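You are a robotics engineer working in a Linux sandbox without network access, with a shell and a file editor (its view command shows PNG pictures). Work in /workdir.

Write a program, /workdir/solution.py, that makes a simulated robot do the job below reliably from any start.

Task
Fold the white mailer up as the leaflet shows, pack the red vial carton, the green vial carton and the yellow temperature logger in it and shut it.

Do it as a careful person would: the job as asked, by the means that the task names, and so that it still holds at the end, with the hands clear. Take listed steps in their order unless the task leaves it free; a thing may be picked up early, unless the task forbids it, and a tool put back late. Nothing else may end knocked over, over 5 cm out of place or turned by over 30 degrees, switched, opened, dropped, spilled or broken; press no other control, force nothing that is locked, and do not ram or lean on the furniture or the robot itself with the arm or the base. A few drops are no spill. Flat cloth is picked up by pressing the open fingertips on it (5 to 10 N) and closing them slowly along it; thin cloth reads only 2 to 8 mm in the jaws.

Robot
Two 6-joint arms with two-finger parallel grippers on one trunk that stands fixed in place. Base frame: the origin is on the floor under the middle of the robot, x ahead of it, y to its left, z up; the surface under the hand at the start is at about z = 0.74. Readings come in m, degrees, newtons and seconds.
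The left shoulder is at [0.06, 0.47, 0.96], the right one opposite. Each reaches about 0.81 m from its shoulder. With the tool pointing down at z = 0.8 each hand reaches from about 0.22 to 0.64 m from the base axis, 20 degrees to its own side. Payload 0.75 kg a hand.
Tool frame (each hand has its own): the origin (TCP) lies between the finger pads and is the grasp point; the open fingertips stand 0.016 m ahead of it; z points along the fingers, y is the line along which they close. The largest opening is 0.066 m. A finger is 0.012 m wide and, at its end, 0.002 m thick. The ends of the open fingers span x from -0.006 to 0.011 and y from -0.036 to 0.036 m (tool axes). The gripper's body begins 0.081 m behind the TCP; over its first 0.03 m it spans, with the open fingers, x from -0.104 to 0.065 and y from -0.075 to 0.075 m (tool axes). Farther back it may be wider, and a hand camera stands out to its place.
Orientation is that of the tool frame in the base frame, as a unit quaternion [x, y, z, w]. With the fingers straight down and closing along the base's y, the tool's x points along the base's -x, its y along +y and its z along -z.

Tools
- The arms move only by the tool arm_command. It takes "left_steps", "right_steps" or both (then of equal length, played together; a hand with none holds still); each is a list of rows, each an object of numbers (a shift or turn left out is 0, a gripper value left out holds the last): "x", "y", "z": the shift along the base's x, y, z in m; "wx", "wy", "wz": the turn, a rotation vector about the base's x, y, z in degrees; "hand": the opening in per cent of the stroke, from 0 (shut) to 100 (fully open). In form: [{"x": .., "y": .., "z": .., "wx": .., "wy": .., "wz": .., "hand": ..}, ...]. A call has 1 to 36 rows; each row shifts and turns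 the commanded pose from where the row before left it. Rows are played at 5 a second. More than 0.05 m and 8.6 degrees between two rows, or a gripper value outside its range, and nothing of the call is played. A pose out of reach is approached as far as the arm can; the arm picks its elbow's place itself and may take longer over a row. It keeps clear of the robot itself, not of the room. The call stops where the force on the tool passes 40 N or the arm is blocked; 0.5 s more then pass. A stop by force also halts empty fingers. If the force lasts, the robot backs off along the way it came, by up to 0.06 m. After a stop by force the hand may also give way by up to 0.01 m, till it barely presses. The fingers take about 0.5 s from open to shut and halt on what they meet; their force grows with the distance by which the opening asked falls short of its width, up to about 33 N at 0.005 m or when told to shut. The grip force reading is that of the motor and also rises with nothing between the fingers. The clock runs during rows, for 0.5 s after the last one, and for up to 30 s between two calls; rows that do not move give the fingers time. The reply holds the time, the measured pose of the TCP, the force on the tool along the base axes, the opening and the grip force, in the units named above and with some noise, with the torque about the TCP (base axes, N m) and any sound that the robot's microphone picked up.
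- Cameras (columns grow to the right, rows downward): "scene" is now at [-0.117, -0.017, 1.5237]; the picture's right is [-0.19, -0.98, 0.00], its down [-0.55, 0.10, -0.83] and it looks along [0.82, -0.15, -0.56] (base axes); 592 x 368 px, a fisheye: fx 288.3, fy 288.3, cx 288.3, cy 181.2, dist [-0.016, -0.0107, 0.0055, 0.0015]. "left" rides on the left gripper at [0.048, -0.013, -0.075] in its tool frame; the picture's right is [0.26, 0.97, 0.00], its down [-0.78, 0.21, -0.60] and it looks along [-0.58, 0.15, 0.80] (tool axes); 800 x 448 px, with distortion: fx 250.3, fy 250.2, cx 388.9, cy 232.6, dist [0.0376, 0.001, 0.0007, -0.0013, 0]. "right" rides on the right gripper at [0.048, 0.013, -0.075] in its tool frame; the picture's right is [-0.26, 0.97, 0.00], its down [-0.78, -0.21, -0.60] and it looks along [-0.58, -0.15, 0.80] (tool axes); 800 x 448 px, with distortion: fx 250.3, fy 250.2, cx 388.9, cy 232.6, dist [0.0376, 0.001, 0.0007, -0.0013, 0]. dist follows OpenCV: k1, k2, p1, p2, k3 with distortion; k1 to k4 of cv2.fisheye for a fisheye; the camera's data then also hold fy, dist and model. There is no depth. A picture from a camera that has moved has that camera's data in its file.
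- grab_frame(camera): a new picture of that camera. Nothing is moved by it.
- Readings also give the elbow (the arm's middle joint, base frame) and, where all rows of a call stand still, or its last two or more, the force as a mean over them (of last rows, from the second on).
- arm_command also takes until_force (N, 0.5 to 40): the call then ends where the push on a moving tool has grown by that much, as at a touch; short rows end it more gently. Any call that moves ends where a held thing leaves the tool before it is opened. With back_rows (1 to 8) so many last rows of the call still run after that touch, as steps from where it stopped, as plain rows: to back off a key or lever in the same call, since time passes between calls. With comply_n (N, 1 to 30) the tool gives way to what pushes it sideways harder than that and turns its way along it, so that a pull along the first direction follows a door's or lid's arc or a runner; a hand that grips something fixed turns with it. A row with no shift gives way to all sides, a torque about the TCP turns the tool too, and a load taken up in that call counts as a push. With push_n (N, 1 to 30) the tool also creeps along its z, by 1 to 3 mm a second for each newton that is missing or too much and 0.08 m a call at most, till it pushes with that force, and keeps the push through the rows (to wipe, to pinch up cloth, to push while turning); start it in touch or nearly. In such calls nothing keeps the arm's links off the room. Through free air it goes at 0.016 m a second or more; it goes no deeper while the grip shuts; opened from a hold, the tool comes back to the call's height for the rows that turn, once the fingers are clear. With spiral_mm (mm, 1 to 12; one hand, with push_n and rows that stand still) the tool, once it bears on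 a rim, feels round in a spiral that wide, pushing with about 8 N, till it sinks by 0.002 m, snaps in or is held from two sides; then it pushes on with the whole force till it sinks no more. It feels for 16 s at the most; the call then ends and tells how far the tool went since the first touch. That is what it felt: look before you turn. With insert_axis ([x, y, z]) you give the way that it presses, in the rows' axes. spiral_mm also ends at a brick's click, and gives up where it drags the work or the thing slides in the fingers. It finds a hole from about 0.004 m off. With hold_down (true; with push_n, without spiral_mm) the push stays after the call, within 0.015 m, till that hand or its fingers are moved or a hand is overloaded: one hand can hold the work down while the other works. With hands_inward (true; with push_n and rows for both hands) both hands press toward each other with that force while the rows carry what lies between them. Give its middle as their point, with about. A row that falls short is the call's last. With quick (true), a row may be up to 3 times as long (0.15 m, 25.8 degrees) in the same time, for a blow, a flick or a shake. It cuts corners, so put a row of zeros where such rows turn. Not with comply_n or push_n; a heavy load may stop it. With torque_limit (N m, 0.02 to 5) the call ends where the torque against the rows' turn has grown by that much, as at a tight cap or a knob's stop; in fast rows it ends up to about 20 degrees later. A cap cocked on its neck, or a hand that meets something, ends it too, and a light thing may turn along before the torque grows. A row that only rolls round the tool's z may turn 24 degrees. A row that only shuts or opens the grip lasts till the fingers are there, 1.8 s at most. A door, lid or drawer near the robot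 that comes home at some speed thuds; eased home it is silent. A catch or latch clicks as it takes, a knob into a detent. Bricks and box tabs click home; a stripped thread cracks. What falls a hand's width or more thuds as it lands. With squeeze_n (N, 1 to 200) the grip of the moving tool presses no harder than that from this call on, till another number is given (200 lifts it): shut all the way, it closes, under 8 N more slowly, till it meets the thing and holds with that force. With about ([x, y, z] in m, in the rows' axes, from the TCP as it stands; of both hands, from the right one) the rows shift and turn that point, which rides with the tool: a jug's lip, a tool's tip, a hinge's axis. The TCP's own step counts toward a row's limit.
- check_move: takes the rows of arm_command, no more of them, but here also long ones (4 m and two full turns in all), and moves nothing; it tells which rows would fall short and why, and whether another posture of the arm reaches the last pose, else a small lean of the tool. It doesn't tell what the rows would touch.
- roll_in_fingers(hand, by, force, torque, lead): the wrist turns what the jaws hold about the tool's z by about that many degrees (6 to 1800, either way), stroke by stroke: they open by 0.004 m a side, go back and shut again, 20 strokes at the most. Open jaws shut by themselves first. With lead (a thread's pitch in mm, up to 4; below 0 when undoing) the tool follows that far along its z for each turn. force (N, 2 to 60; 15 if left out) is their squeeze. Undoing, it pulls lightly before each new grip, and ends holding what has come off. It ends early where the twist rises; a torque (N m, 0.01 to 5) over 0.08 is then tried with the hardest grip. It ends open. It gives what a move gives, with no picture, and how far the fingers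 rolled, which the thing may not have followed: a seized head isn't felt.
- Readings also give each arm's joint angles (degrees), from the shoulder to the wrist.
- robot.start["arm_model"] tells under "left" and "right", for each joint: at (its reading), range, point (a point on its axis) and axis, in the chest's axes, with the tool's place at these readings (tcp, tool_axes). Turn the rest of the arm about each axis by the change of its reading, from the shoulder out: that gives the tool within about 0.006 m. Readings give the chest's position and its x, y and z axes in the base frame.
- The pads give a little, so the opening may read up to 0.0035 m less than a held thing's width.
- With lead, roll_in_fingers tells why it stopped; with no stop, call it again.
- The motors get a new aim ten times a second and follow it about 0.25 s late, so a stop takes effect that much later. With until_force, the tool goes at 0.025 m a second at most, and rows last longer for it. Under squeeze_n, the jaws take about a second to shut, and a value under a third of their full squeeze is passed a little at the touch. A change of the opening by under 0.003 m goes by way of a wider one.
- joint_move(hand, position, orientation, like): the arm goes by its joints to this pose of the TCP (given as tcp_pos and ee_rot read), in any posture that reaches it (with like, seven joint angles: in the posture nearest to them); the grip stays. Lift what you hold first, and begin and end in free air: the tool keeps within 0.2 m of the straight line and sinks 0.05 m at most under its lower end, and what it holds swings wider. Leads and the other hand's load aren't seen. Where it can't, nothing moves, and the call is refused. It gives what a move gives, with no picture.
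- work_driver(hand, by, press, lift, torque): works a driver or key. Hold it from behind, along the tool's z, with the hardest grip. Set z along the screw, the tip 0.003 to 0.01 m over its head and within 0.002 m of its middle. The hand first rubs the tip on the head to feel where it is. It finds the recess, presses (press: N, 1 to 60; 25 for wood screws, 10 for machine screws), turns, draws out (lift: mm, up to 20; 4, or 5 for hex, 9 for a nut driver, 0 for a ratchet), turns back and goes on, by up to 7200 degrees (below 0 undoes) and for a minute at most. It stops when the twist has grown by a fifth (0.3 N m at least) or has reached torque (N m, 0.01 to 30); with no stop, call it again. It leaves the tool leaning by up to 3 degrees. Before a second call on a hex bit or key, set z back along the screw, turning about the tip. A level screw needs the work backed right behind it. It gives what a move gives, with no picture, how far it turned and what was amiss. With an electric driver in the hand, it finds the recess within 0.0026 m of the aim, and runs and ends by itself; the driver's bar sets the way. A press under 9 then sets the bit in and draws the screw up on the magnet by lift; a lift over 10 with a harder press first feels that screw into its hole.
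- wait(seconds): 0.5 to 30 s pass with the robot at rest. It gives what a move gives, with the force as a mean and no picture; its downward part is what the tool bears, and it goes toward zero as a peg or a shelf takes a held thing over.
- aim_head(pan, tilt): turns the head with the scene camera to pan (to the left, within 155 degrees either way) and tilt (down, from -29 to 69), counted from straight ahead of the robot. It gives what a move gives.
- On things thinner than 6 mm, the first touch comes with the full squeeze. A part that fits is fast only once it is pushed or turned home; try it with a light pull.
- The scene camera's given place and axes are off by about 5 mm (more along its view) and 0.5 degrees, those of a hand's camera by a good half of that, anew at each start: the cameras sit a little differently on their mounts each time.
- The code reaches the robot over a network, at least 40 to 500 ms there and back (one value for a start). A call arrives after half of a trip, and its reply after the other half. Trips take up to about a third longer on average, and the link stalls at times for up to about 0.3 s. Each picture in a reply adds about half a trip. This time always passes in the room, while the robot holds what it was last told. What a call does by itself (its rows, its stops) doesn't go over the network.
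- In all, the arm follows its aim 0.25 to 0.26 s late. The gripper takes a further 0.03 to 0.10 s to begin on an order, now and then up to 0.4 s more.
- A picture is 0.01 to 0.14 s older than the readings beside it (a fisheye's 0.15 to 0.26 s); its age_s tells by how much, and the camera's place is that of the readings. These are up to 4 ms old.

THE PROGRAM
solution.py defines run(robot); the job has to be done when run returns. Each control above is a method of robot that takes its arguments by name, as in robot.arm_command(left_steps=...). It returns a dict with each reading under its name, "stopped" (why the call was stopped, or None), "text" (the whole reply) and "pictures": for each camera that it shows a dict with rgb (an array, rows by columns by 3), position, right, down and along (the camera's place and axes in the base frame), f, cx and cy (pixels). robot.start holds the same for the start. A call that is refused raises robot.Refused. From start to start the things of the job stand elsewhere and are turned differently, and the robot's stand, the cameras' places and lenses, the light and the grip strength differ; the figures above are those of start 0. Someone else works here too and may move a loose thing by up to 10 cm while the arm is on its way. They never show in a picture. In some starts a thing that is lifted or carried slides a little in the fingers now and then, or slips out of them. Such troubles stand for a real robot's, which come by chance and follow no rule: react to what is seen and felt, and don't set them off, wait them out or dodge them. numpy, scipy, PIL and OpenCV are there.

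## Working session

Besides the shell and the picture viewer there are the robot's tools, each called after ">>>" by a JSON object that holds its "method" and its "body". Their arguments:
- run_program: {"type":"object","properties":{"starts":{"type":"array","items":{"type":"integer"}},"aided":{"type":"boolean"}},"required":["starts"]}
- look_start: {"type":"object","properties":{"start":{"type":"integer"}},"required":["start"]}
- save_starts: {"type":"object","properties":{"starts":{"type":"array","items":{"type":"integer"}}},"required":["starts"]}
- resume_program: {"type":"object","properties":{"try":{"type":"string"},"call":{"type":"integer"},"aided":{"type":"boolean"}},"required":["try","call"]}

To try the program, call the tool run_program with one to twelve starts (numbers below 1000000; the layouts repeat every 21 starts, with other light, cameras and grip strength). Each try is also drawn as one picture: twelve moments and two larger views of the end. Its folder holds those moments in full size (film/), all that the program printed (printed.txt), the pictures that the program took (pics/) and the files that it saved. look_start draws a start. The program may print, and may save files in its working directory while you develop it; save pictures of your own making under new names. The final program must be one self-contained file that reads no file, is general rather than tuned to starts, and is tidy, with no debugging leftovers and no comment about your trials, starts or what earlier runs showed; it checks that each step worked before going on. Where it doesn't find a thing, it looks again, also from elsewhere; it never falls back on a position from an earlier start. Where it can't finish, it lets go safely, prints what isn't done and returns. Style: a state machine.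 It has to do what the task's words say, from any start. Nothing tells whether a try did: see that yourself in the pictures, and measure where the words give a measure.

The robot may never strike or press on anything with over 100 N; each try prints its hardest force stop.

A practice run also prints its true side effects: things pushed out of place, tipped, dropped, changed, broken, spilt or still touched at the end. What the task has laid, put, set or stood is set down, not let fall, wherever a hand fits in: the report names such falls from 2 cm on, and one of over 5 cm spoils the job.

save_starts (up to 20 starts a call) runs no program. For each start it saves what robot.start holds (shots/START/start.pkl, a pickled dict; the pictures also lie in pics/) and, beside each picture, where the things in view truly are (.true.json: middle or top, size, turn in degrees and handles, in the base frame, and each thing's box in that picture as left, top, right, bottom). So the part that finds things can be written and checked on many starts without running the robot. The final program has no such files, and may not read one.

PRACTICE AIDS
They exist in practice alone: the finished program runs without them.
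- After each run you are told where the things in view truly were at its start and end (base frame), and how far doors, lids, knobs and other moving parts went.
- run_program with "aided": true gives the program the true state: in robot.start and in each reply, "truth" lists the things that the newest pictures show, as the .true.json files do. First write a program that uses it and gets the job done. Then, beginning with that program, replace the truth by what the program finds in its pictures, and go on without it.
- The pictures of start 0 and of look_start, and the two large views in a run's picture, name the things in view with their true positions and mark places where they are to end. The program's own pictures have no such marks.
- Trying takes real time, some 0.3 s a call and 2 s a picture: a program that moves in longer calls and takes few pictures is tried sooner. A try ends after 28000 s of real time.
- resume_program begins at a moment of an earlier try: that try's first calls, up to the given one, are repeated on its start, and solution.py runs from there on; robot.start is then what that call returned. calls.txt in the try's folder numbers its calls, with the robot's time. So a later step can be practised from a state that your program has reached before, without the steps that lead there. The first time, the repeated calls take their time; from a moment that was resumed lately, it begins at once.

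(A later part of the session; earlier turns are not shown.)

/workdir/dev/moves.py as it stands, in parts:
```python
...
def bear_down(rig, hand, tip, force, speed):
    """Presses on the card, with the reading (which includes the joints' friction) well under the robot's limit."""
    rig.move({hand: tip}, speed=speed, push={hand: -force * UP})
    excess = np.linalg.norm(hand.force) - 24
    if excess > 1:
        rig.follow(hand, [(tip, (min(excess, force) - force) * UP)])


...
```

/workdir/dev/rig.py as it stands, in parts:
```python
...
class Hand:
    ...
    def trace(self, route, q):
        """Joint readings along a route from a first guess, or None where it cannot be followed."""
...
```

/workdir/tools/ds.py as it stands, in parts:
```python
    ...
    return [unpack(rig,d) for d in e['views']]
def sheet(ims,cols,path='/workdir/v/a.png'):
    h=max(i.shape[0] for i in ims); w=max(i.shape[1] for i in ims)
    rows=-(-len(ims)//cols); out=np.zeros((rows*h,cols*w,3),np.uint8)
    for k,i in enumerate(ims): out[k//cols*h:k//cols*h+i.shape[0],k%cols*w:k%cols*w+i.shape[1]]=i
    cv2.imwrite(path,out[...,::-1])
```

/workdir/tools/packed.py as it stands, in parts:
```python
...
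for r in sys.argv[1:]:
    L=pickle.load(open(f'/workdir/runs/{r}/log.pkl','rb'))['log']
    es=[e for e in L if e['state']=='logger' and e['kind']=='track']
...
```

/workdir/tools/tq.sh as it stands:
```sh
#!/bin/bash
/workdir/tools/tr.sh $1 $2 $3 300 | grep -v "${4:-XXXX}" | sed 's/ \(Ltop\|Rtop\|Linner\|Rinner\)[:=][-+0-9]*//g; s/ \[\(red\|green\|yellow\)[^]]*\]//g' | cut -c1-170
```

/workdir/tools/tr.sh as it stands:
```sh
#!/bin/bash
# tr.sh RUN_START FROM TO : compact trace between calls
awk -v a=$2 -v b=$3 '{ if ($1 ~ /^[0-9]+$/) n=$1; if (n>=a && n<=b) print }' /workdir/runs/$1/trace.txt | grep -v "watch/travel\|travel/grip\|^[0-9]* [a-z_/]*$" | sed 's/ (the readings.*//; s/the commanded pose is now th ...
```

```bash
cd /workdir; bash tools/tq.sh 108_start109 355 470 "watch\|travel\|back_off\|settle\|touch_down" | grep "#\|==\|front\|back=\|fe=\|be=" | cut -c1-200; ls runs/108_start109/pics | sed -n '100,175p' | tr '\n' ' '; cat tools/mont.py
```

```text
  #24 q0.95 box 379,-44,0 moved 0,0,-0  ERR 1,1,0.2 
  #25 q0.96 box 388,-41,-1 moved -2,-1,2  ERR 0,1,0.2 
386 stand_inside/grip front=93
388 stand_inside/bear_down L -7,291,199 off -1,1,2 F 5,-1,-3 w65.3 R -1,-24,4 off -1,1,-1 F -2,-2,24 w51.1 [white 386,-43,1,-92,0] front=91
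  #26 q0.96 box 387,-41,-2 moved -1,0,-0  ERR 1,2,0.3 
396 fold_ear/wrap L -53,66,30 off 0,-4,0 F 9,-13,-4 w5.1 R 0,-24,4 off -1,1,-1 F -4,-3,23 w50.8 Lfe=172 back=82
397 fold_ear/wrap L -36,159,89 off 1,-1,-2 F 6,-5,-7 w46.3 Lfe=90
  #27 q0.96 box 388,-41,-2 moved 1,-0,-1 Lfe=89 ERR 1,1,0.3 
407 fold_ear/wrap L 51,67,28 off -4,-3,-2 F -13,7,9 w5.0 R -1,-23,4 off -1,2,-1 F -1,-2,24 w51.1 back=86 Lbe=172 Lwing=10
408 fold_ear/wrap L 44,160,87 off -2,0,-5 F 9,-5,-8 w46.1 back=88 Lbe=90 Lwing=4
  #28 q0.96 box 387,-40,-2 moved -1,1,1 Lbe=89 ERR 1,2,0.3 
== right ears @414 t551
  #29 q0.96 box 386,-41,-2 moved -1,-1,-0  ERR 1,1,0.2 
  #30 q0.96 box 386,-41,-2 moved -0,-0,-0  ERR 1,1,0.2 
440 fold_ear/wrap R -51,-66,32 off 2,4,3 F 10,12,-5 w5.2 back=86 front=90 Rfe=172
441 fold_ear/wrap L 2,39,4 off 2,1,-1 F 0,-1,22 w50.7 R -35,-161,91 off 3,-1,-0 F 7,3,-9 w45.7 front=92 Rfe=90
  #31 q0.95 box 386,-42,-2 moved 1,-0,0 Rfe=94 ERR 1,1,-0.1 
449 fold_ear/wrap L 1,40,4 off 2,2,-1 F -1,2,24 w51.3 R 57,-72,30 off 2,-2,1 F -7,-3,5 w4.2 [white 386,-41,2,-91,0] Rbe=172 Rwing=8
450 fold_ear/wrap L 1,40,4 off 1,1,-1 F -4,5,22 w51.3 R 45,-161,88 off -0,-1,-4 F 9,4,-7 w45.8 [white 384,-42,1,-93,0] back=88 Rbe=90 Rwing=1
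  #32 q0.94 box 384,-42,-3 moved -2,-0,-1 Rbe=93 ERR 1,0,0.1 
== right side @455 t620
  #33 q0.94 box 384,-41,-3 moved -0,1,0  ERR 1,1,0.2 
275_right.png 290_scene.json 290_scene.png 291_left.json 291_left.png 292_right.json 292_right.png 303_scene.json 303_scene.png 304_left.json 304_left.png 323_scene.json 323_scene.png 324_left.json 324_left.png 325_right.json 325_right.png 334_scene.json 334_scene.png 335_left.json 335_left.png 349_scene.json 349_scene.png 350_left.json 350_left.png 370_scene.json 370_scene.png 371_right.json 371_right.png 391_scene.json 391_scene.png 392_left.json 392_left.png 393_right.json 393_right.png 398_scene.json 398_scene.png 399_left.json 399_left.png 400_right.json 400_right.png 415_scene.json 415_scene.png 416_left.json 416_left.png 417_right.json 417_right.png 425_scene.json 425_scene.png 426_left.json 426_left.png 437_scene.json 437_scene.png 438_left.json 438_left.png 449_scene.json 449_scene.png 450_left.json 450_left.png 457_scene.json 457_scene.png 458_left.json 458_left.png 459_right.json 459_right.png 470_scene.json 470_scene.png 471_right.json 471_right.png 480_scene.json 480_scene.png 481_right.json 481_right.png 490_scene.json 490_scene.png 491_right.json import cv2,numpy as np,glob,sys,os
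# usage: mont.py rundir pattern/list cols scale
d=sys.argv[1]; sel=sys.argv[2]; cols=int(sys.argv[3]); sc=float(sys.argv[4])
f=sorted(glob.glob(d+'/pics/*.png'))
f=[n for n in f if not os.path.basename(n).startswith('000')]
if sel!='all':
    if sel in('left','right','scene'): f=[n for n in f if sel in os.path.basename(n)]
    else: f=[f[i] for i in eval(sel)]
W,H=int(800*sc),int(448*sc); a=[]
for n in f:
    im=cv2.imread(n)
    if 'scene' in n: im=im[120:300,140:460]
    else: im=im[::-1,::-1]
    im=cv2.resize(im,(W,H),interpolation=cv2.INTER_AREA if im.shape[1]>W else cv2.INTER_CUBIC)
    cv2.putText(im,os.path.basename(n)[:-4],(3,14),0,0.5,(0,255,255),1); a.append(im)
while len(a)%cols: a.append(a[0]*0)
cv2.imwrite('v/a.png',np.vstack([np.hstack(a[i:i+cols]) for i in range(0,len(a),cols)]))
```

```bash
cd /workdir; ls runs/108_start109/pics | grep png | awk -F_ '$1>=488 && $1<=600' | tr '\n' ' '; cat > tools/pm.py <<'E'
import cv2,numpy as np,glob,sys,os
# usage: pm.py RUN from to cols scale [cam]
d='/workdir/runs/'+sys.argv[1]; a0,a1=int(sys.argv[2]),int(sys.argv[3]); cols=int(sys.argv[4]); sc=float(sys.argv[5]); cam=sys.argv[6] if len(sys.argv)>6 else ''
f=[n for n in sorted(glob.glob(d+'/pics/*.png')) if a0<=int(os.path.basename(n).split('_')[0])<=a1 and cam in os.path.basename(n)]
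W,H=int(800*sc),int(448*sc); a=[]
for n in f:
    im=cv2.imread(n)
    if 'scene' in n and len(sys.argv)<=7: im=im[90:300,110:485]
    im=cv2.resize(im,(W,H),interpolation=cv2.INTER_AREA if im.shape[1]>W else cv2.INTER_CUBIC)
    cv2.putText(im,os.path.basename(n)[:-4],(3,14),0,0.5,(0,255,255),1); a.append(im)
while len(a)%cols: a.append(a[0]*0)
cv2.imwrite('/workdir/v/a.png',np.vstack([np.hstack(a[i:i+cols]) for i in range(0,len(a),cols)]))
print(len(f))
E
python3 tools/pm.py 108_start109 489 545 3 0.62
```

```text
490_scene.png 491_right.png 498_scene.png 499_left.png 500_right.png 508_scene.png 509_right.png 519_scene.png 520_right.png 526_scene.png 527_right.png 544_scene.png 545_left.png 546_right.png 555_scene.png 556_right.png 573_scene.png 574_left.png 575_right.png 584_scene.png 585_right.png 13
```

View /workdir/v/a.png

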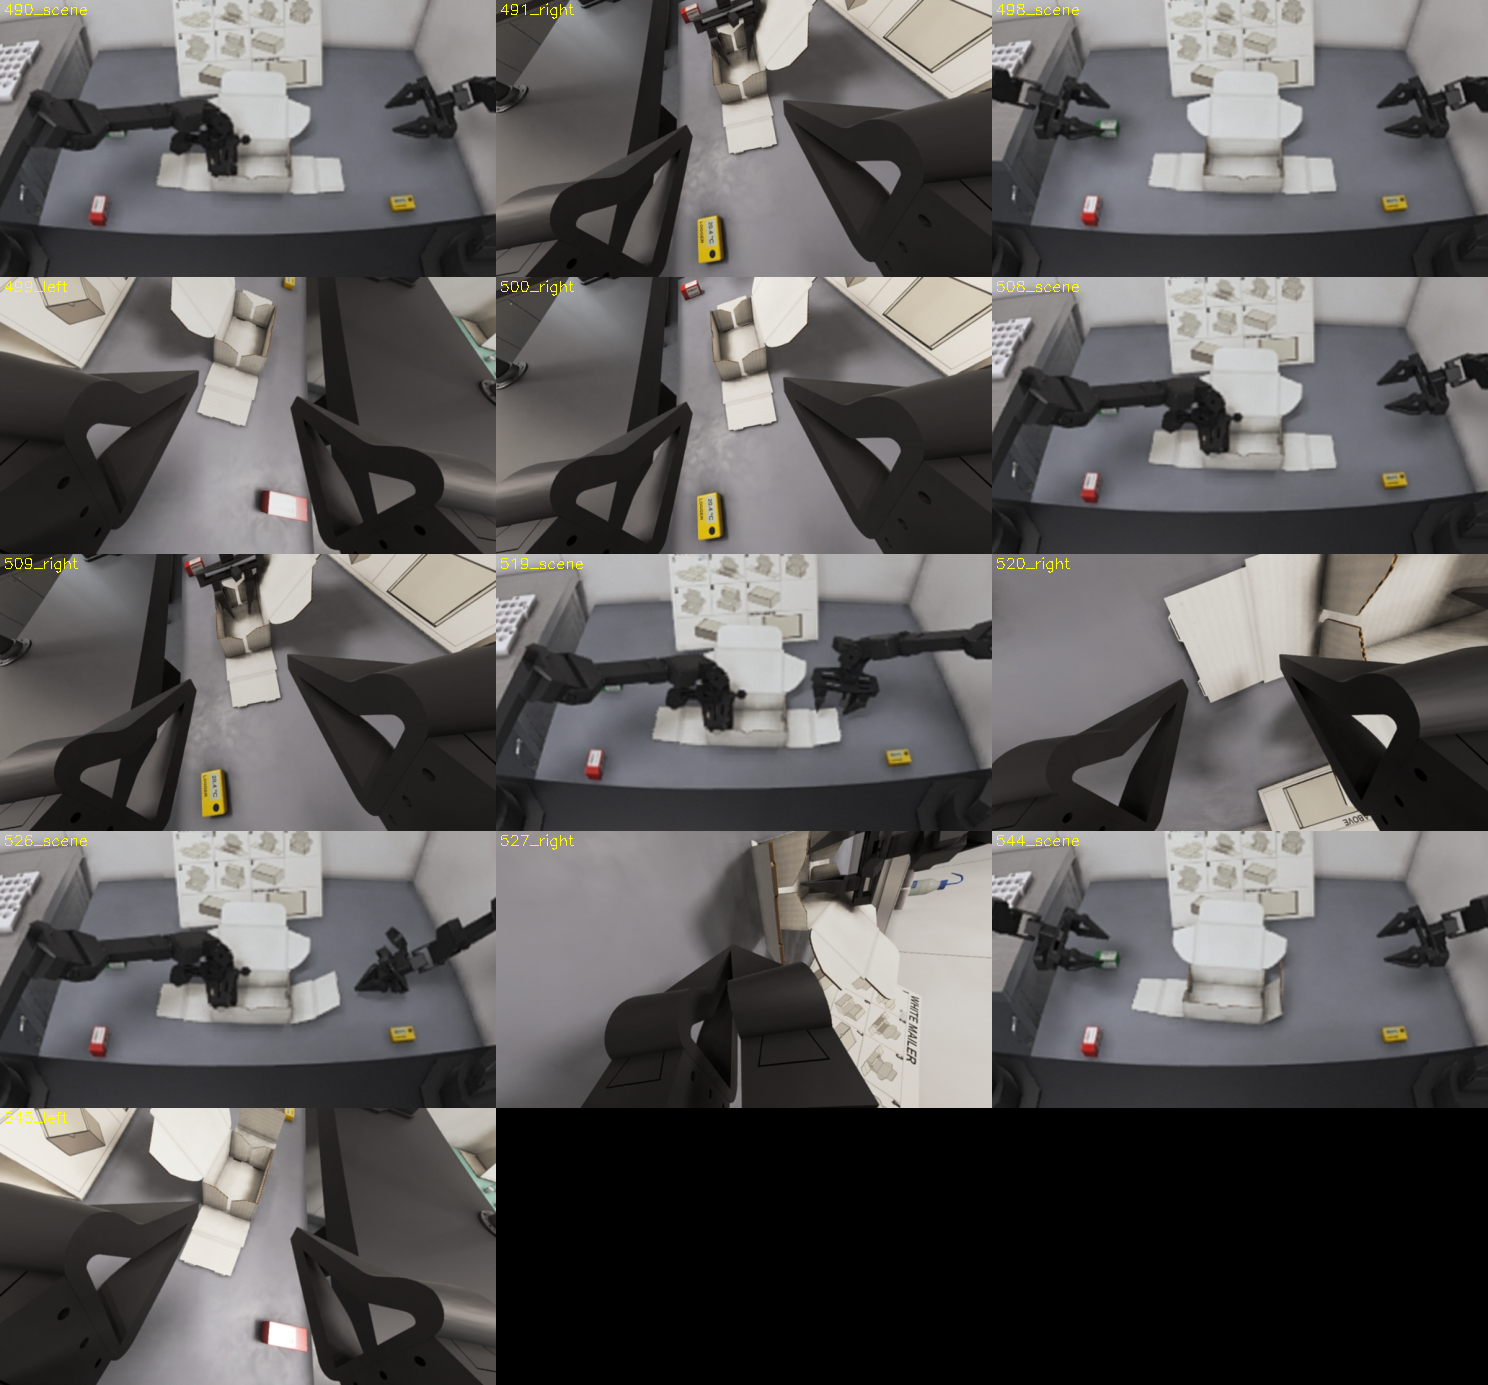

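```bash
cd /workdir; sed -n '488,500p' runs/108_start109/calls.txt | cut -c1-150; python3 tools/pm.py 108_start109 544 615 3 0.62
```

```text
488 663.0 s arm_command
489 665.8 s arm_command
490 665.9 s grab_frame
491 666.1 s grab_frame
492 668.0 s joint_move
493 672.1 s arm_command
494 674.1 s arm_command
495 675.2 s arm_command
496 676.1 s joint_move
497 676.9 s joint_move
498 678.3 s arm_command
499 680.4 s arm_command
500 681.4 s arm_command
15
```

View /workdir/v/a.png

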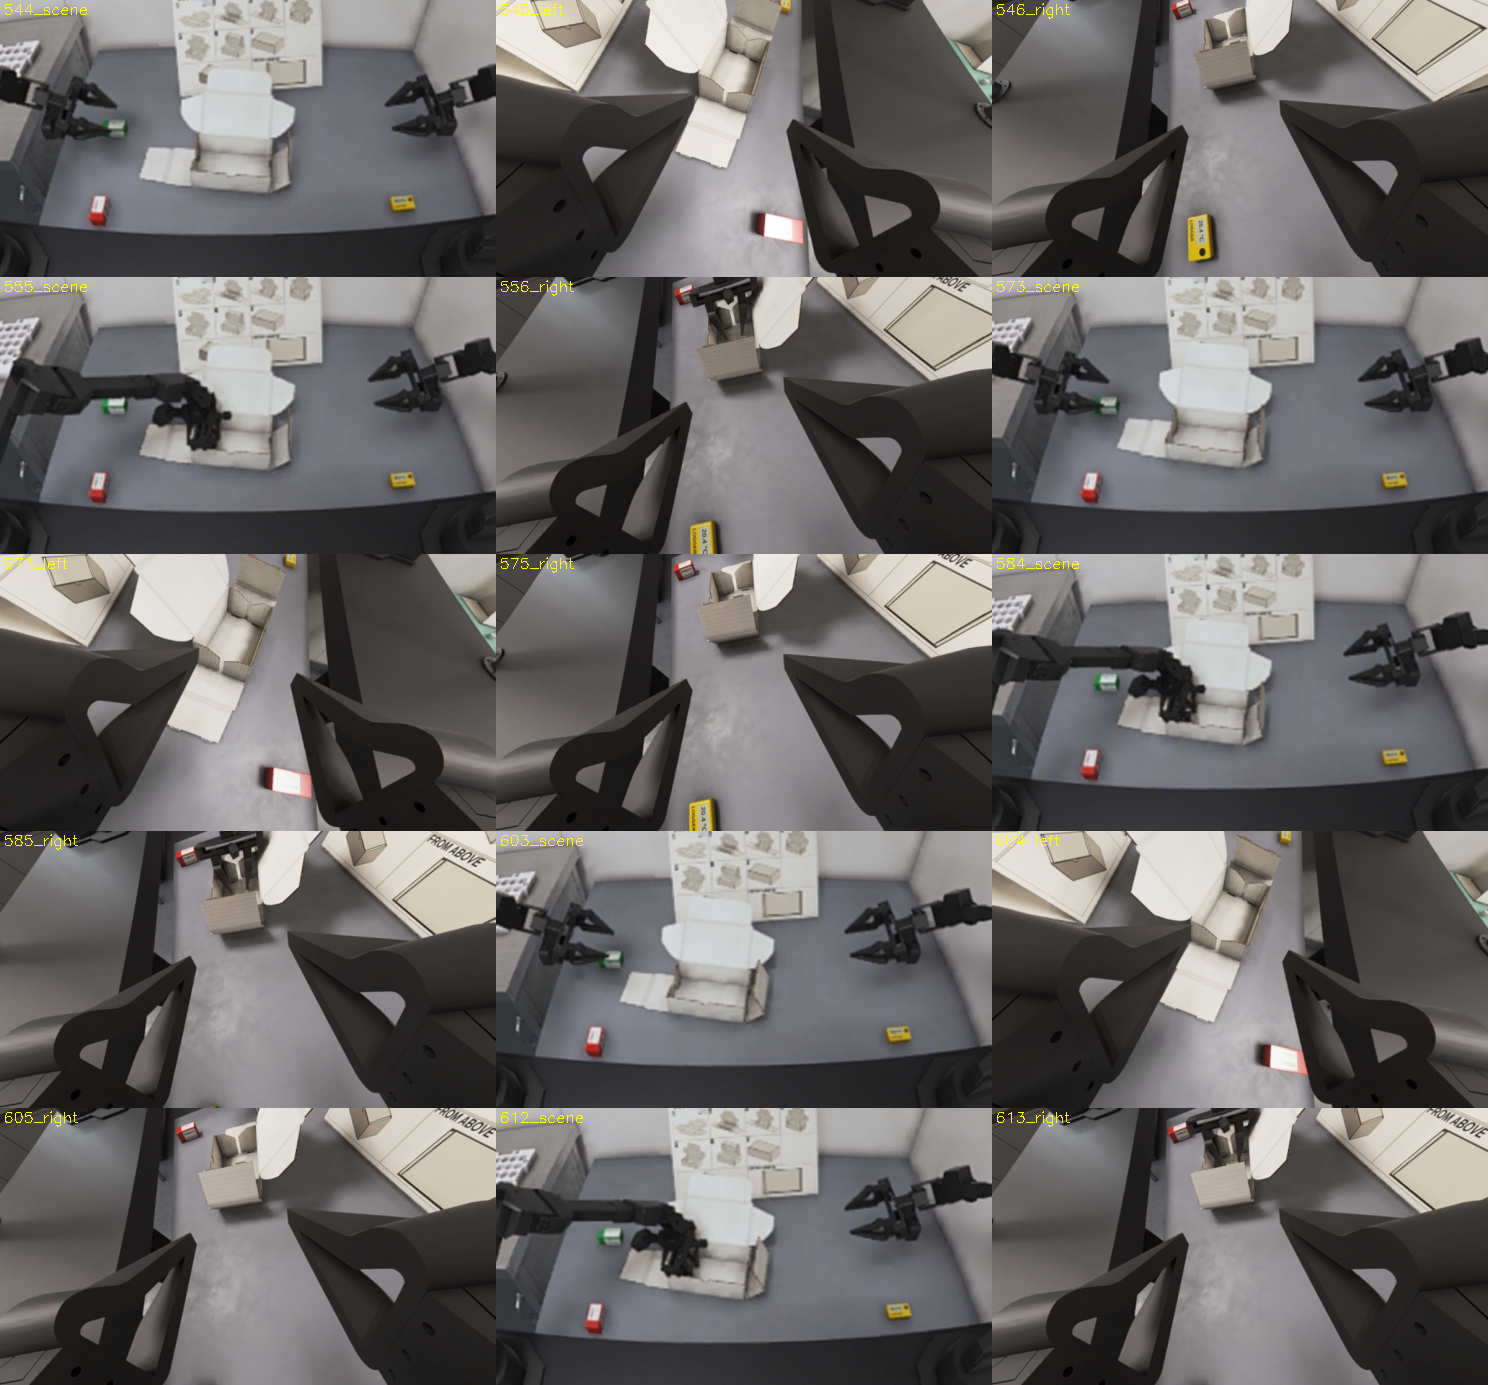

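```bash
cd /workdir; mkdir -p t; cat > t/probe_plain.py <<'E'
import numpy as np
def run(robot):
    seen = {}
    for cam in ('scene', 'left', 'right'):
        r = robot.grab_frame(camera=cam)
        for t in r.get('truth') or []:
            seen[t['name']] = t
    print({k.replace('white mailer ', ''): round(t['now']) for k, t in seen.items() if 'now' in t})
    r = robot.wait(seconds=0.5)
    print({k: np.round(v, 3).tolist() for k, v in r.items() if k.startswith(('left_', 'right_'))})
E
cp t/probe_plain.py solution.py; bash tools/tr.sh 108_start109 492 495 300 | cut -c1-250; bash tools/tr.sh 108_start109 519 524 300 | cut -c1-250;  bash tools/tr.sh 108_start109 550 592 300 | grep -v "watch\|travel\|back_off"| cut -c1-220
```

```text
492 roll_side/travel R 1,-241,69 off -0,-0,-1 F 4,-1,3 w0.1
493 lock_side/roll_side L -1,40,4 off -0,2,-1 F -7,6,24 w40.0 R 0,-99,79 off 0,-2,-3 F -9,-6,4 w0.1 Router=84 Rtop=10
494 lock_side/roll_side R 6,-76,58 off 6,0,14 F -13,-16,22 w41.2 Router=90 Rtop=69 Rinner=23
<495> lock_side/roll_side stopped in row 3 (right hand): the force on the tool passed its limit at 40 N
495 lock_side/roll_side R 7,-73,60 off 7,6,48 F 2,-1,11 w43.0
!! stopped in row 3 (right hand): the force on the tool passed its limit at 40 N
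== right side @495 t675
521 roll_side/travel L -3,38,4 off -2,1,-1 F -4,4,24 w39.7 R 1,-199,71 off -28,93,-129 F 4,-0,3 w66.1
522 lock_side/roll_side L -3,38,4 off -2,1,-1 F -4,4,25 w39.7 R -1,-81,70 off -1,-2,-3 F -2,-2,-6 w66.1 Router=84 Rtop=46
523 lock_side/roll_side R 3,-75,56 off 3,2,12 F -15,-20,19 w42.2 Router=90 Rtop=68 Rinner=24
<524> lock_side/roll_side stopped in row 3 (right hand): the force on the tool passed its limit at 40 N
524 lock_side/roll_side L -2,39,4 off -1,2,-1 F -2,4,2 w39.8 R 5,-73,57 off 5,6,45 F 5,3,6 w47.6 Router=88 Rtop=71
!! stopped in row 3 (right hand): the force on the tool passed its limit at 40 N
== right side @524 t718
552 lock_side/roll_side R 2,-98,79 off 2,-1,-3 F -7,-9,3 w0.2 Router=74 Rtop=42
553 lock_side/roll_side R 3,-64,76 off 3,13,31 F -12,-13,26 w40.4 back=91 Rbe=138 Router=85 Rtop=94 Rinner=7
<554> lock_side/roll_side stopped in row 7 (right hand): the force on the tool passed its limit at 40 N
554 lock_side/roll_side L -2,40,4 off -2,2,-1 F -0,1,4 w39.9 R 3,-60,67 off 3,19,54 F 7,11,5 w34.7 Rbe=140 Router=89 Rtop=90 front=91 Rinner=10
!! stopped in row 7 (right hand): the force on the tool passed its limit at 40 N
== right side @554 t765
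  #41 q0.89 box 400,48,-10 moved -2,7,-1 front=92 back=90 lid=-45 tuck=-0 Lfe=90 Lbe=91 Louter=2 Ltop=-2 Linner=-2 Lwing=4 Rfe=90 Rbe=97 Router=50 Rtop=47 Rinner=20 Rwing=0 ERR -0,2,0.3 Rtop:-5 Rinner:+8
572 stand_inside/lower L -2,39,16 off -2,1,-4 F -2,3,5 w39.5
573 lower/settle L -2,37,15 off -2,-1,-5 F 6,-5,-4 w39.5
574 take_hold/stand_inside L -2,37,6 off -2,-1,-4 F 2,-1,4 w39.5
575 stand_inside/bear_down L -3,38,4 off -3,-0,-1 F -2,-2,24 w39.8
  #42 q0.92 box 400,48,-10 moved 0,0,-0  ERR 0,2,0.0 Rbe:+7
579 lock_side/roll_side R -3,-83,66 off -3,-4,-7 F -2,-3,-7 w65.5 Router=78 Rtop=58
580 lock_side/roll_side R -2,-77,43 off -2,-0,-2 F -8,-9,4 w42.2 Router=90 Rtop=95 Rinner=19
581 lock_side/roll_side L -3,38,4 off -2,-0,-1 F -3,2,27 w39.8 R 2,-78,16 off 2,1,3 F -1,-6,10 w34.9 Rtop=99 Rinner=54
582 lock_side/roll_side R 3,-90,17 off 3,2,-1 F 13,17,-1 w8.4 [white 401,48,1,-100,0] Rtop=70 Rinner=110
<585> lock_side/roll_side heard: click, click
585 lock_side/roll_side L -2,39,4 off -2,1,-1 F -2,1,26 w39.8 R 3,-90,16 off 3,2,1 F 1,0,13 w8.6 Rtop=80 Rinner=101
588 lock_side/roll_side R -0,-93,94 off -0,-3,-6 F 5,7,-4 w23.7
  #43 q0.94 box 401,47,-9 moved 1,-1,0 Router=89 Rtop=80 Rinner=109 ERR 0,-0,0.4 Rinner:+9
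== left side @592 t819
```

>>> {"method": "resume_program", "body": {"try": "108_start109", "call": 494, "aided": true}}

```text
start 109: the program ran to its end; ended at 676 s after 4 calls; force stops 0; side effects: mailer is still touched; mailer right inner is still touched; picture: runs/109_start109/film.png
truly, at the start (base frame, m): white mailer middle [0.333, -0.034, 0.741], turned -121.0 degrees; red vial carton middle [0.332, 0.261, 0.756], turned -115.0 degrees; white mailer inside top [0.336, -0.036, 0.743], turned -121.0 degrees; green vial carton middle [0.44, 0.279, 0.756], turned -54.0 degrees; yellow temperature logger middle [0.31, -0.356, 0.749], turned -87.0 degrees; white mailer left inner wall middle [0.432, 0.133, 0.741], turned to 0.0 degrees (shut 90.0, open 0.0); white mailer left front ear middle [0.319, 0.107, 0.741], turned to -0.0 degrees (shut 90.0, open 0.0); white mailer left wall top middle [0.415, 0.103, 0.741], turned to 0.0 degrees (shut 90.0, open 0.0); white mailer left outer wall middle [0.397, 0.073, 0.741], turned to -0.0 degrees (shut 90.0, open 0.0); white mailer back wall middle [0.407, -0.078, 0.741], turned to -0.0 degrees (shut 90.0, open 0.0); white mailer right back ear middle [0.347, -0.175, 0.741], turned to 0.0 degrees (shut 90.0, open 0.0); white mailer right outer wall middle [0.269, -0.141, 0.741], turned to -0.0 degrees (shut 90.0, open 0.0); white mailer right wall top middle [0.251, -0.171, 0.741], turned to 0.0 degrees (shut 90.0, open 0.0); white mailer front wall middle [0.26, 0.01, 0.741], turned to 0.0 degrees (shut 90.0, open 0.0); white mailer lid middle [0.479, -0.121, 0.741], turned to -0.0 degrees (shut 90.0, open 0.0); white mailer right lid wing middle [0.425, -0.211, 0.741], turned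 to 0.0 degrees (shut 90.0, open 0.0)
truly, at the end (base frame, m): white mailer middle [0.384, -0.042, 0.741], turned -93.0 degrees; red vial carton middle [0.264, 0.311, 0.756], turned 0.0 degrees; white mailer inside top [0.388, -0.042, 0.743], turned -93.0 degrees; green vial carton middle [0.517, 0.322, 0.756], turned -90.0 degrees; yellow temperature logger middle [0.275, -0.404, 0.749], turned -90.0 degrees; white mailer right wall top middle [0.38, -0.131, 0.806], turned to 68.8 degrees (shut 90.0, open 0.0); white mailer right inner wall middle [0.381, -0.097, 0.806], turned to 23.3 degrees (shut 90.0, open 0.0); white mailer right outer wall middle [0.379, -0.135, 0.773], turned to 90.4 degrees (shut 90.0, open 0.0); white mailer left front ear middle [0.36, 0.05, 0.771], turned to 89.7 degrees (shut 90.0, open 0.0); white mailer left back ear middle [0.42, 0.046, 0.772], turned to 90.2 degrees (shut 90.0, open 0.0); white mailer front wall middle [0.332, -0.039, 0.773], turned to 92.5 degrees (shut 90.0, open 0.0); white mailer back wall middle [0.439, -0.045, 0.773], turned to 87.8 degrees (shut 90.0, open 0.0); white mailer left outer wall middle [0.39, 0.083, 0.742], turned to 0.4 degrees (shut 90.0, open 0.0); white mailer right lid wing middle [0.473, -0.152, 0.841], turned to 1.2 degrees (shut 90.0, open 0.0); white mailer left wall top middle [0.392, 0.118, 0.742], turned to 0.6 degrees (shut 90.0, open 0.0); white mailer lid middle [0.478, -0.047, 0.84], turned to -44.5 degrees (shut 90.0, open 0.0)
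truly, parts that move: white mailer left inner wall turns from 90 (shut) to 0 (open) degrees: 0 at the start, -0.1 to 0 on the way, -0 at the end; white mailer left front ear turns from 90 (shut) to 0 (open) degrees: -0 at the start, -77.4 to 172 on the way, 89.7 at the end; white mailer left wall top turns from 90 (shut) to 0 (open) degrees: 0 at the start, -0.1 to 0.8 on the way, 0.6 at the end; white mailer left outer wall turns from 90 (shut) to 0 (open) degrees: -0 at the start, -0.1 to 2.1 on the way, 0.4 at the end; white mailer back wall turns from 90 (shut) to 0 (open) degrees: -0 at the start, -0.1 to 162.1 on the way, 87.8 at the end; white mailer right back ear turns from 90 (shut) to 0 (open) degrees: 0 at the start, -75.8 to 172 on the way, 90.3 at the end; white mailer right outer wall turns from 90 (shut) to 0 (open) degrees: -0 at the start, -4.2 to 90.4 on the way, 90.4 at the end; white mailer right wall top turns from 90 (shut) to 0 (open) degrees: 0 at the start, -0.5 to 68.9 on the way, 68.8 at the end
{'right wall top': 69, 'right inner wall': 23, 'right outer wall': 90, 'right back ear': 90, 'left front ear': 90, 'left back ear': 90, 'front wall': 92, 'back wall': 88, 'left outer wall': 0, 'right lid wing': 1, 'left wall top': 1, 'lid': -44}
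{'left_tcp_pos': [0.385, 0.001, 0.759], 'left_ee_rot': [-0.668, 0.735, -0.093, -0.076], 'left_wrist_force': [-5.7, 4.1, 25.4], 'left_mean force': [-4.8, 5.03, 24.68], 'left_ft_torque': [-0.19, 0.12, 0.07], 'left_gripper_width': 0.04, 'left_grasp_force': 0.0, 'left_joint angles': [52.6, 51.0, 0.0, 68.9, 10.3, 49.0, 131.0], 'left_elbow': [0.224, 0.258, 1.101], 'right_tcp_pos': [0.385, -0.125, 0.808], 'right_ee_rot': [0.011, 0.972, 0.233, 0.018], 'right_wrist_force': [-11.0, -15.0, 19.5], 'right_mean force': [-11.57, -15.57, 19.94], 'right_ft_torque': [0.54, -0.04, 0.1], 'right_gripper_width': 0.041, 'right_grasp_force': 0.1, 'right_joint angles': [38.8, 28.0, 0.0, 106.6, 38.4, 31.9, 9.4], 'right_elbow': [0.212, -0.347, 1.197]}
```

```bash
cd /workdir; ls runs/109_start109/pics runs/109_start109/film; python3 - <<'E'
import cv2,glob,numpy as np
f=sorted(glob.glob('/workdir/runs/109_start109/pics/*.png'))[-3:]
im=[cv2.imread(n) for n in f]
print(f)
s=cv2.resize(im[0][140:270,210:440],(800,448),interpolation=cv2.INTER_CUBIC)
cv2.imwrite('/workdir/v/a.png',np.vstack([np.hstack([s,im[1]]),np.hstack([im[2],im[2]*0])]))
E
```

```text
runs/109_start109/film:
00_0s.png
01_36s.png
02_58s.png
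03_93s.png
04_132s.png
05_186s.png
06_232s.png
07_317s.png
08_437s.png
09_571s.png
10_636s.png
11_676s.png

runs/109_start109/pics:
548_scene.json
548_scene.png
549_left.json
549_left.png
550_right.json
550_right.png
['/workdir/runs/109_start109/pics/548_scene.png', '/workdir/runs/109_start109/pics/549_left.png', '/workdir/runs/109_start109/pics/550_right.png']
```

View /workdir/v/a.png

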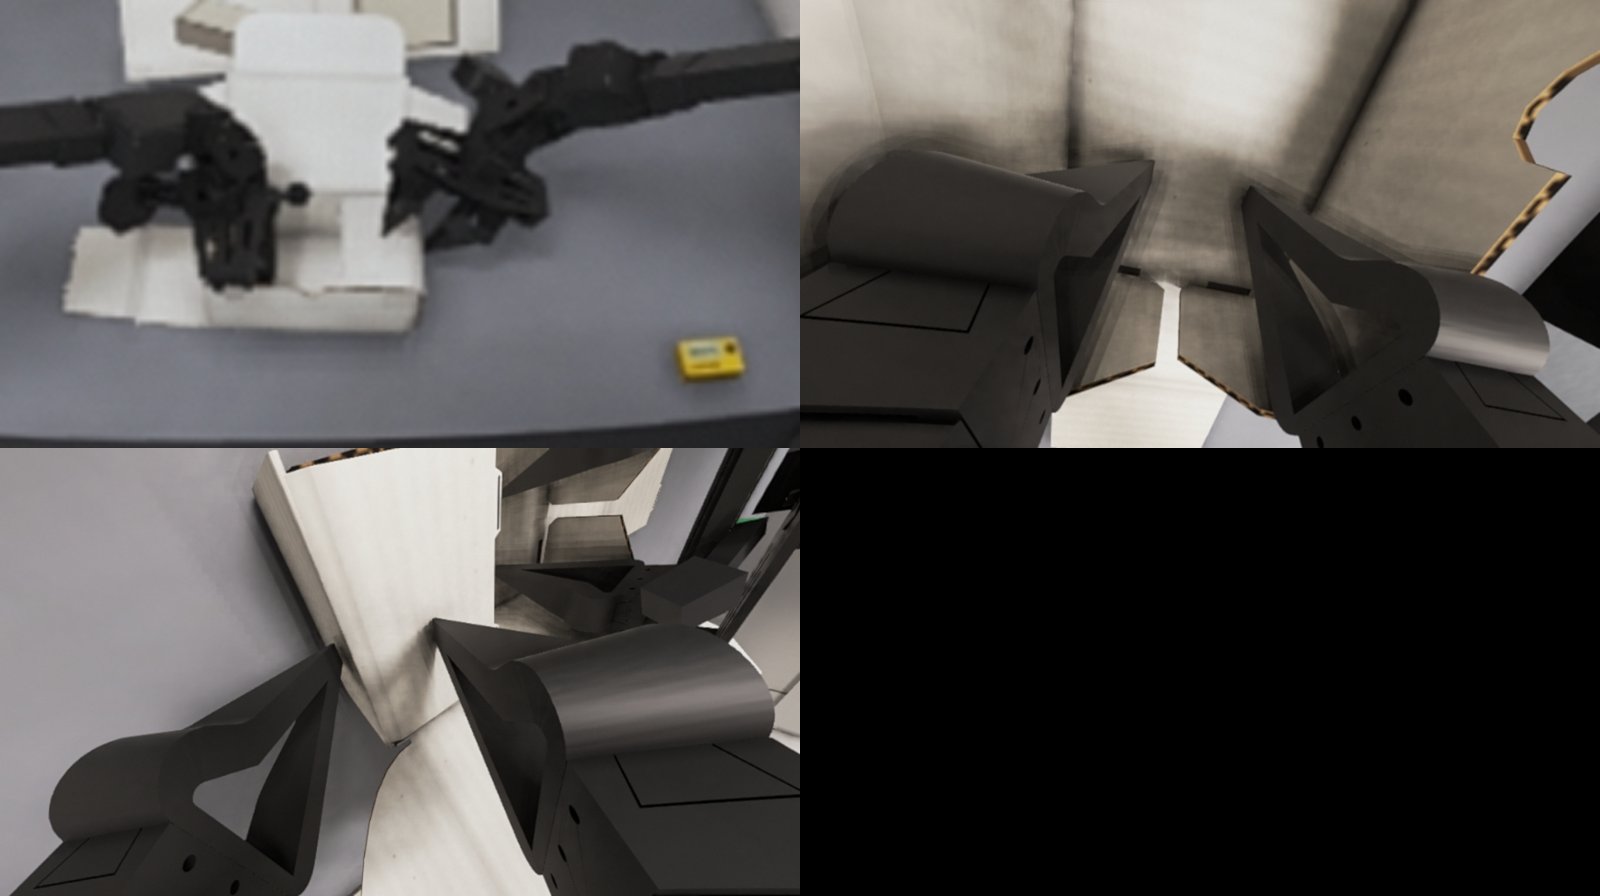

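View /workdir/runs/109_start109/film.png

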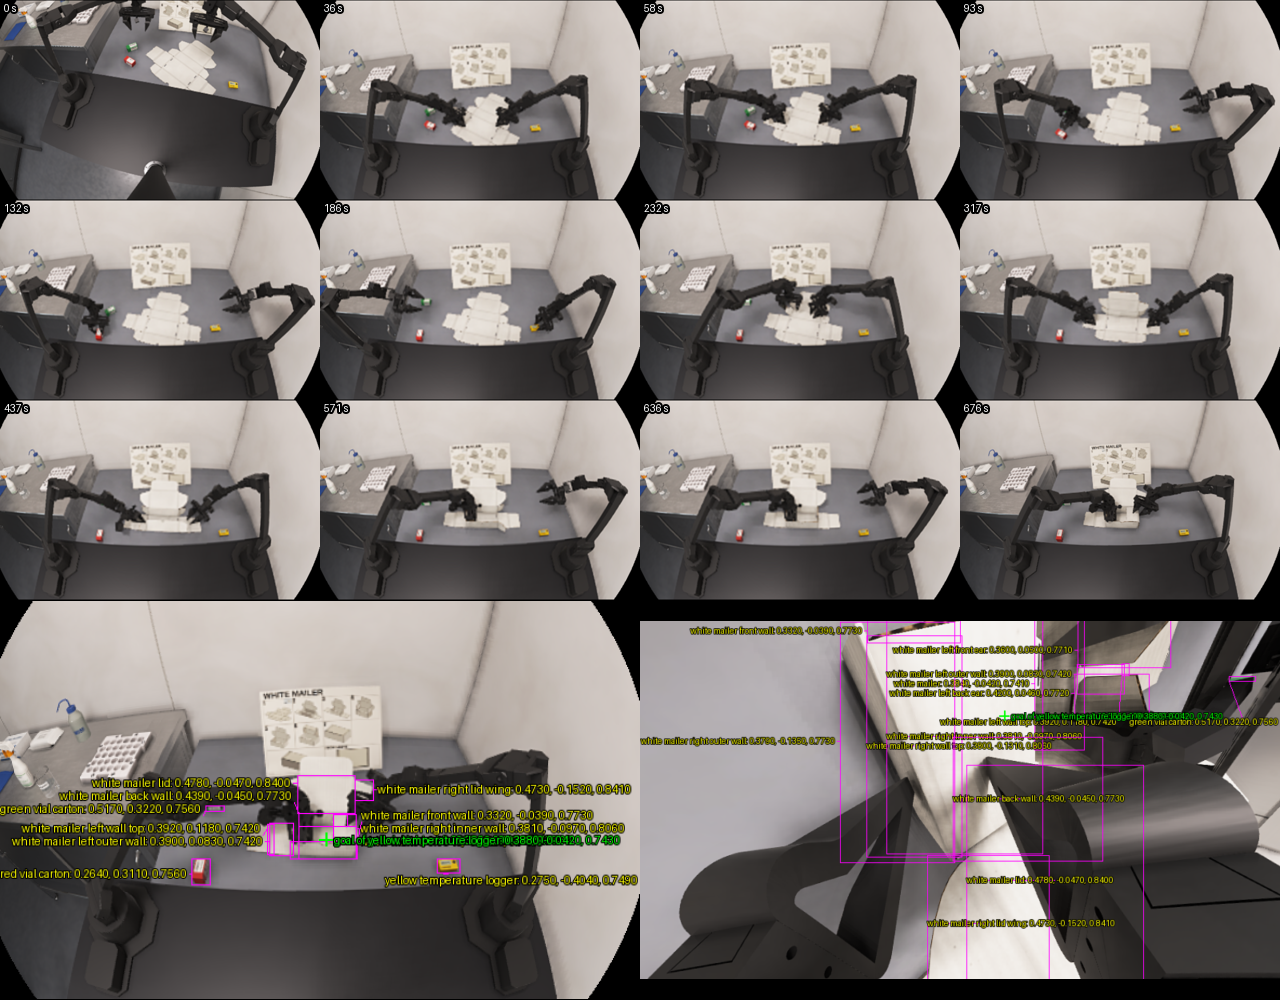

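```bash
cd /workdir
cat > tools/rollstat.py <<'E'
import glob,re
for f in sorted(glob.glob('/workdir/runs/*/trace.txt'),key=lambda s:int(s.split('/')[-2].split('_')[0])):
    if int(f.split('/')[-2].split('_')[0])<85: continue
    ang={};k=0;H=''
    for l in open(f):
        if l.startswith('  #'): k=0; continue
        m=re.search(r'stand_inside/bear_down.*?([LR] -?\d+,-?\d+,[0-6] off \S+ F \S+ w\S+)',l)
        if m: H=m[1]
        if re.match(r'\d+ lock_side/roll_side',l):
            k+=1
            if k==2:
                m=re.findall(r'([LR]) \S+ off (\S+) F (\S+)',l)
                if m: print(f.split('/')[-2],l.split()[0],'front',ang.get('front'),'back',ang.get('back'),m[-1],'|',H.split(' off')[0],H[-5:])
        for a,b in re.findall(r' (front|back)=(-?\d+)',l): ang[a]=b
E
python3 tools/rollstat.py | tail -70
```

```text
089_start19 473 front 88 back 89 ('R', '-1,0,-0', '-4,-3,4') | L -2,40,3 w39.9
089_start19 532 front 88 back 89 ('L', '-0,0,1', '-9,10,5') | R -0,-27,4 w39.8
089_start19 567 front 88 back 89 ('L', '-3,2,-4', '-10,10,3') | R -2,-28,4 w39.6
089_start15 442 front 91 back 87 ('R', '-2,-1,0', '-9,-7,5') | R -1,-26,5 w50.9
089_start15 491 front 91 back 87 ('L', '-1,-0,1', '-7,7,4') | R -0,-27,4 w39.9
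089_start18 464 front 92 back 90 ('R', '1,2,1', '-7,-5,4') | R -0,-25,6 w50.6
089_start18 547 front 92 back 90 ('R', '-1,-1,-1', '-7,-8,4') | R -0,-25,6 w50.6
089_start18 611 front 92 back 90 ('L', '-2,-1,1', '-8,8,4') | R -2,-25,6 w39.7
089_start30 460 front 92 back 88 ('R', '0,1,3', '-8,-5,7') | L -0,41,3 w40.0
089_start30 510 front 92 back 88 ('L', '-1,-1,0', '-9,9,5') | R -2,-28,2 w39.9
089_start20 552 front 91 back 88 ('R', '0,1,0', '-9,-6,5') | L -2,37,5 w39.8
089_start20 604 front 91 back 88 ('L', '-2,-0,0', '-9,10,4') | R -0,-26,5 w39.5
089_start31 446 front 88 back 87 ('R', '-1,-1,0', '-9,-7,4') | L 2,40,3 w40.0
089_start31 506 front 88 back 87 ('L', '-1,-1,1', '-9,10,5') | R -2,-26,2 w39.8
097_start52 428 front 91 back 90 ('R', '-1,-0,0', '-8,-7,4') | L -1,38,2 w39.8
097_start52 488 front 91 back 90 ('L', '-1,0,0', '-10,9,5') | R -0,-27,4 w39.7
097_start36 456 front 91 back 90 ('R', '-1,1,1', '-8,-6,5') | R 0,-28,5 w50.5
097_start36 508 front 91 back 90 ('L', '-2,-1,1', '-7,7,4') | R -1,-25,4 w39.7
097_start47 424 front 91 back 88 ('R', '-2,-1,1', '-7,-7,6') | R 0,-24,5 w50.6
097_start47 476 front 91 back 88 ('R', '1,-1,-0', '-5,-4,24') | R 0,-27,5 w39.5
097_start41 472 front 92 back 90 ('R', '-0,2,1', '-8,-5,5') | L -1,38,4 w39.8
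097_start41 523 front 92 back 90 ('L', '-1,-0,-0', '-10,10,4') | R -3,-27,4 w40.0
097_start43 430 front 90 back 88 ('R', '0,-0,1', '-6,-7,5') | L -2,36,6 w40.4
097_start43 481 front 90 back 88 ('R', '2,1,1', '-3,-2,24') | R 1,-25,6 w40.0
097_start46 484 front 90 back 89 ('R', '-1,2,1', '-7,-8,5') |  
097_start46 541 front 90 back 89 ('L', '-2,-1,0', '-7,8,4') |  
097_start42 422 front 91 back 88 ('R', '0,0,1', '-7,-7,4') | L -2,39,4 w40.0
097_start42 474 front 91 back 88 ('L', '-1,-1,1', '-7,7,5') | R -3,-26,2 w39.8
097_start33 427 front 90 back 89 ('R', '-1,2,1', '-8,-7,6') | L -0,41,3 w39.5
097_start33 480 front 90 back 89 ('L', '-1,-0,-1', '-10,9,5') | R 1,-27,5 w40.2
097_start45 504 front 88 back 89 ('R', '-0,1,1', '-7,-6,6') | L -1,39,5 w39.2
097_start45 584 front 88 back 87 ('L', '0,-0,1', '-7,7,4') | R -2,-27,1 w39.5
097_start48 420 front 91 back 89 ('R', '0,-0,1', '-7,-5,4') | L -3,39,3 w40.0
097_start48 473 front 91 back 89 ('L', '-0,-0,1', '-10,9,4') | R -1,-28,2 w39.9
097_start44 550 front 89 back 89 ('R', '-0,0,1', '-8,-6,4') | R -3,-26,4 w50.8
097_start44 602 front 89 back 89 ('L', '0,0,1', '-8,7,5') | R -1,-26,5 w39.6
102_start76 450 front 90 back 90 ('R', '-1,1,2', '-8,-6,6') | L -3,39,3 w40.1
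102_start76 503 front 90 back 90 ('L', '-1,-1,1', '-9,10,6') | R -1,-26,4 w39.5
102_start72 471 front 90 back 89 ('R', '-1,2,1', '-9,-6,6') | L -0,40,4 w40.0
102_start72 522 front 90 back 89 ('L', '-1,-0,1', '-9,10,6') | R -1,-26,3 w40.1
102_start77 426 front 90 back 88 ('R', '-2,1,1', '-10,-6,5') | L -2,38,4 w40.0
102_start77 478 front 90 back 88 ('L', '-1,-1,2', '-9,8,6') | R -0,-27,4 w39.3
102_start82 496 front 91 back 87 ('R', '-0,1,2', '-6,-5,6') | L -2,38,2 w39.6
102_start82 550 front 91 back 87 ('L', '-1,1,1', '-10,9,4') | R -2,-25,6 w40.4
102_start69 510 front 92 back 89 ('R', '-1,1,1', '-6,-5,4') | L 1,40,5 w39.9
102_start69 561 front 92 back 89 ('L', '-2,-1,1', '-9,10,6') | R -1,-25,4 w40.2
102_start75 484 front 90 back 89 ('R', '-0,1,1', '-9,-6,6') | L -1,41,0 w39.8
102_start75 537 front 90 back 89 ('L', '0,0,0', '-10,10,6') | L -1,41,0 w39.8
102_start74 472 front 91 back 89 ('R', '-0,1,1', '-8,-6,5') | L -1,39,5 w40.2
102_start74 535 front 91 back 89 ('L', '-0,-1,2', '-8,8,4') | R -2,-24,5 w39.5
102_start71 480 front 92 back 89 ('R', '-1,1,2', '-6,-5,6') | L -4,39,1 w39.7
102_start71 530 front 92 back 89 ('L', '-1,-1,1', '-9,8,5') | R -3,-27,0 w39.3
102_start80 481 front 89 back 88 ('R', '0,1,2', '-7,-7,4') | L -2,39,5 w39.8
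102_start80 534 front 89 back 88 ('L', '-1,-2,1', '-8,8,5') | R 1,-27,3 w39.6
102_start70 475 front 90 back 89 ('R', '-1,1,-0', '-7,-6,4') | L -1,39,5 w39.5
102_start70 527 front 90 back 89 ('L', '-2,-1,1', '-10,9,4') | R -1,-29,3 w40.0
104_start74 535 front 91 back 88 ('L', '-0,-1,2', '-9,8,5') | R -2,-38,5 w39.7
108_start116 452 front 92 back 87 ('R', '1,1,1', '-7,-6,5') | L -0,40,3 w39.9
108_start116 506 front 92 back 87 ('L', '-1,-0,0', '-10,8,5') | R -1,-41,3 w39.7
108_start114 488 front 90 back 89 ('R', '-1,1,1', '-8,-7,6') | L 0,39,5 w39.6
108_start114 540 front 90 back 89 ('L', '-1,-0,-1', '-6,6,4') | R -2,-40,1 w40.2
108_start109 494 front 92 back 88 ('R', '6,0,14', '-13,-16,22') | L -1,40,4 w40.0
108_start109 523 front 92 back 88 ('R', '3,2,12', '-15,-20,19') | L -3,39,4 w39.7
108_start109 553 front 92 back 88 ('R', '3,13,31', '-12,-13,26') | L -2,40,4 w39.9
108_start109 580 front 91 back 89 ('R', '-2,-0,-2', '-8,-9,4') | L -3,38,4 w39.8
108_start109 659 front 91 back 89 ('L', '-1,-1,1', '-8,8,5') | R -2,-39,4 w39.7
108_start115 485 front 92 back 87 ('R', '0,-0,2', '-7,-6,5') | L -0,41,1 w40.1
108_start115 537 front 92 back 87 ('R', '-1,-1,-2', '-3,-4,18') | R -2,-39,3 w39.8
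108_start105 447 front 90 back 88 ('R', '-0,0,1', '-7,-7,5') | L -1,37,5 w39.8
108_start105 499 front 90 back 88 ('L', '-0,-0,1', '-7,8,4') | R -2,-37,4 w40.2
```

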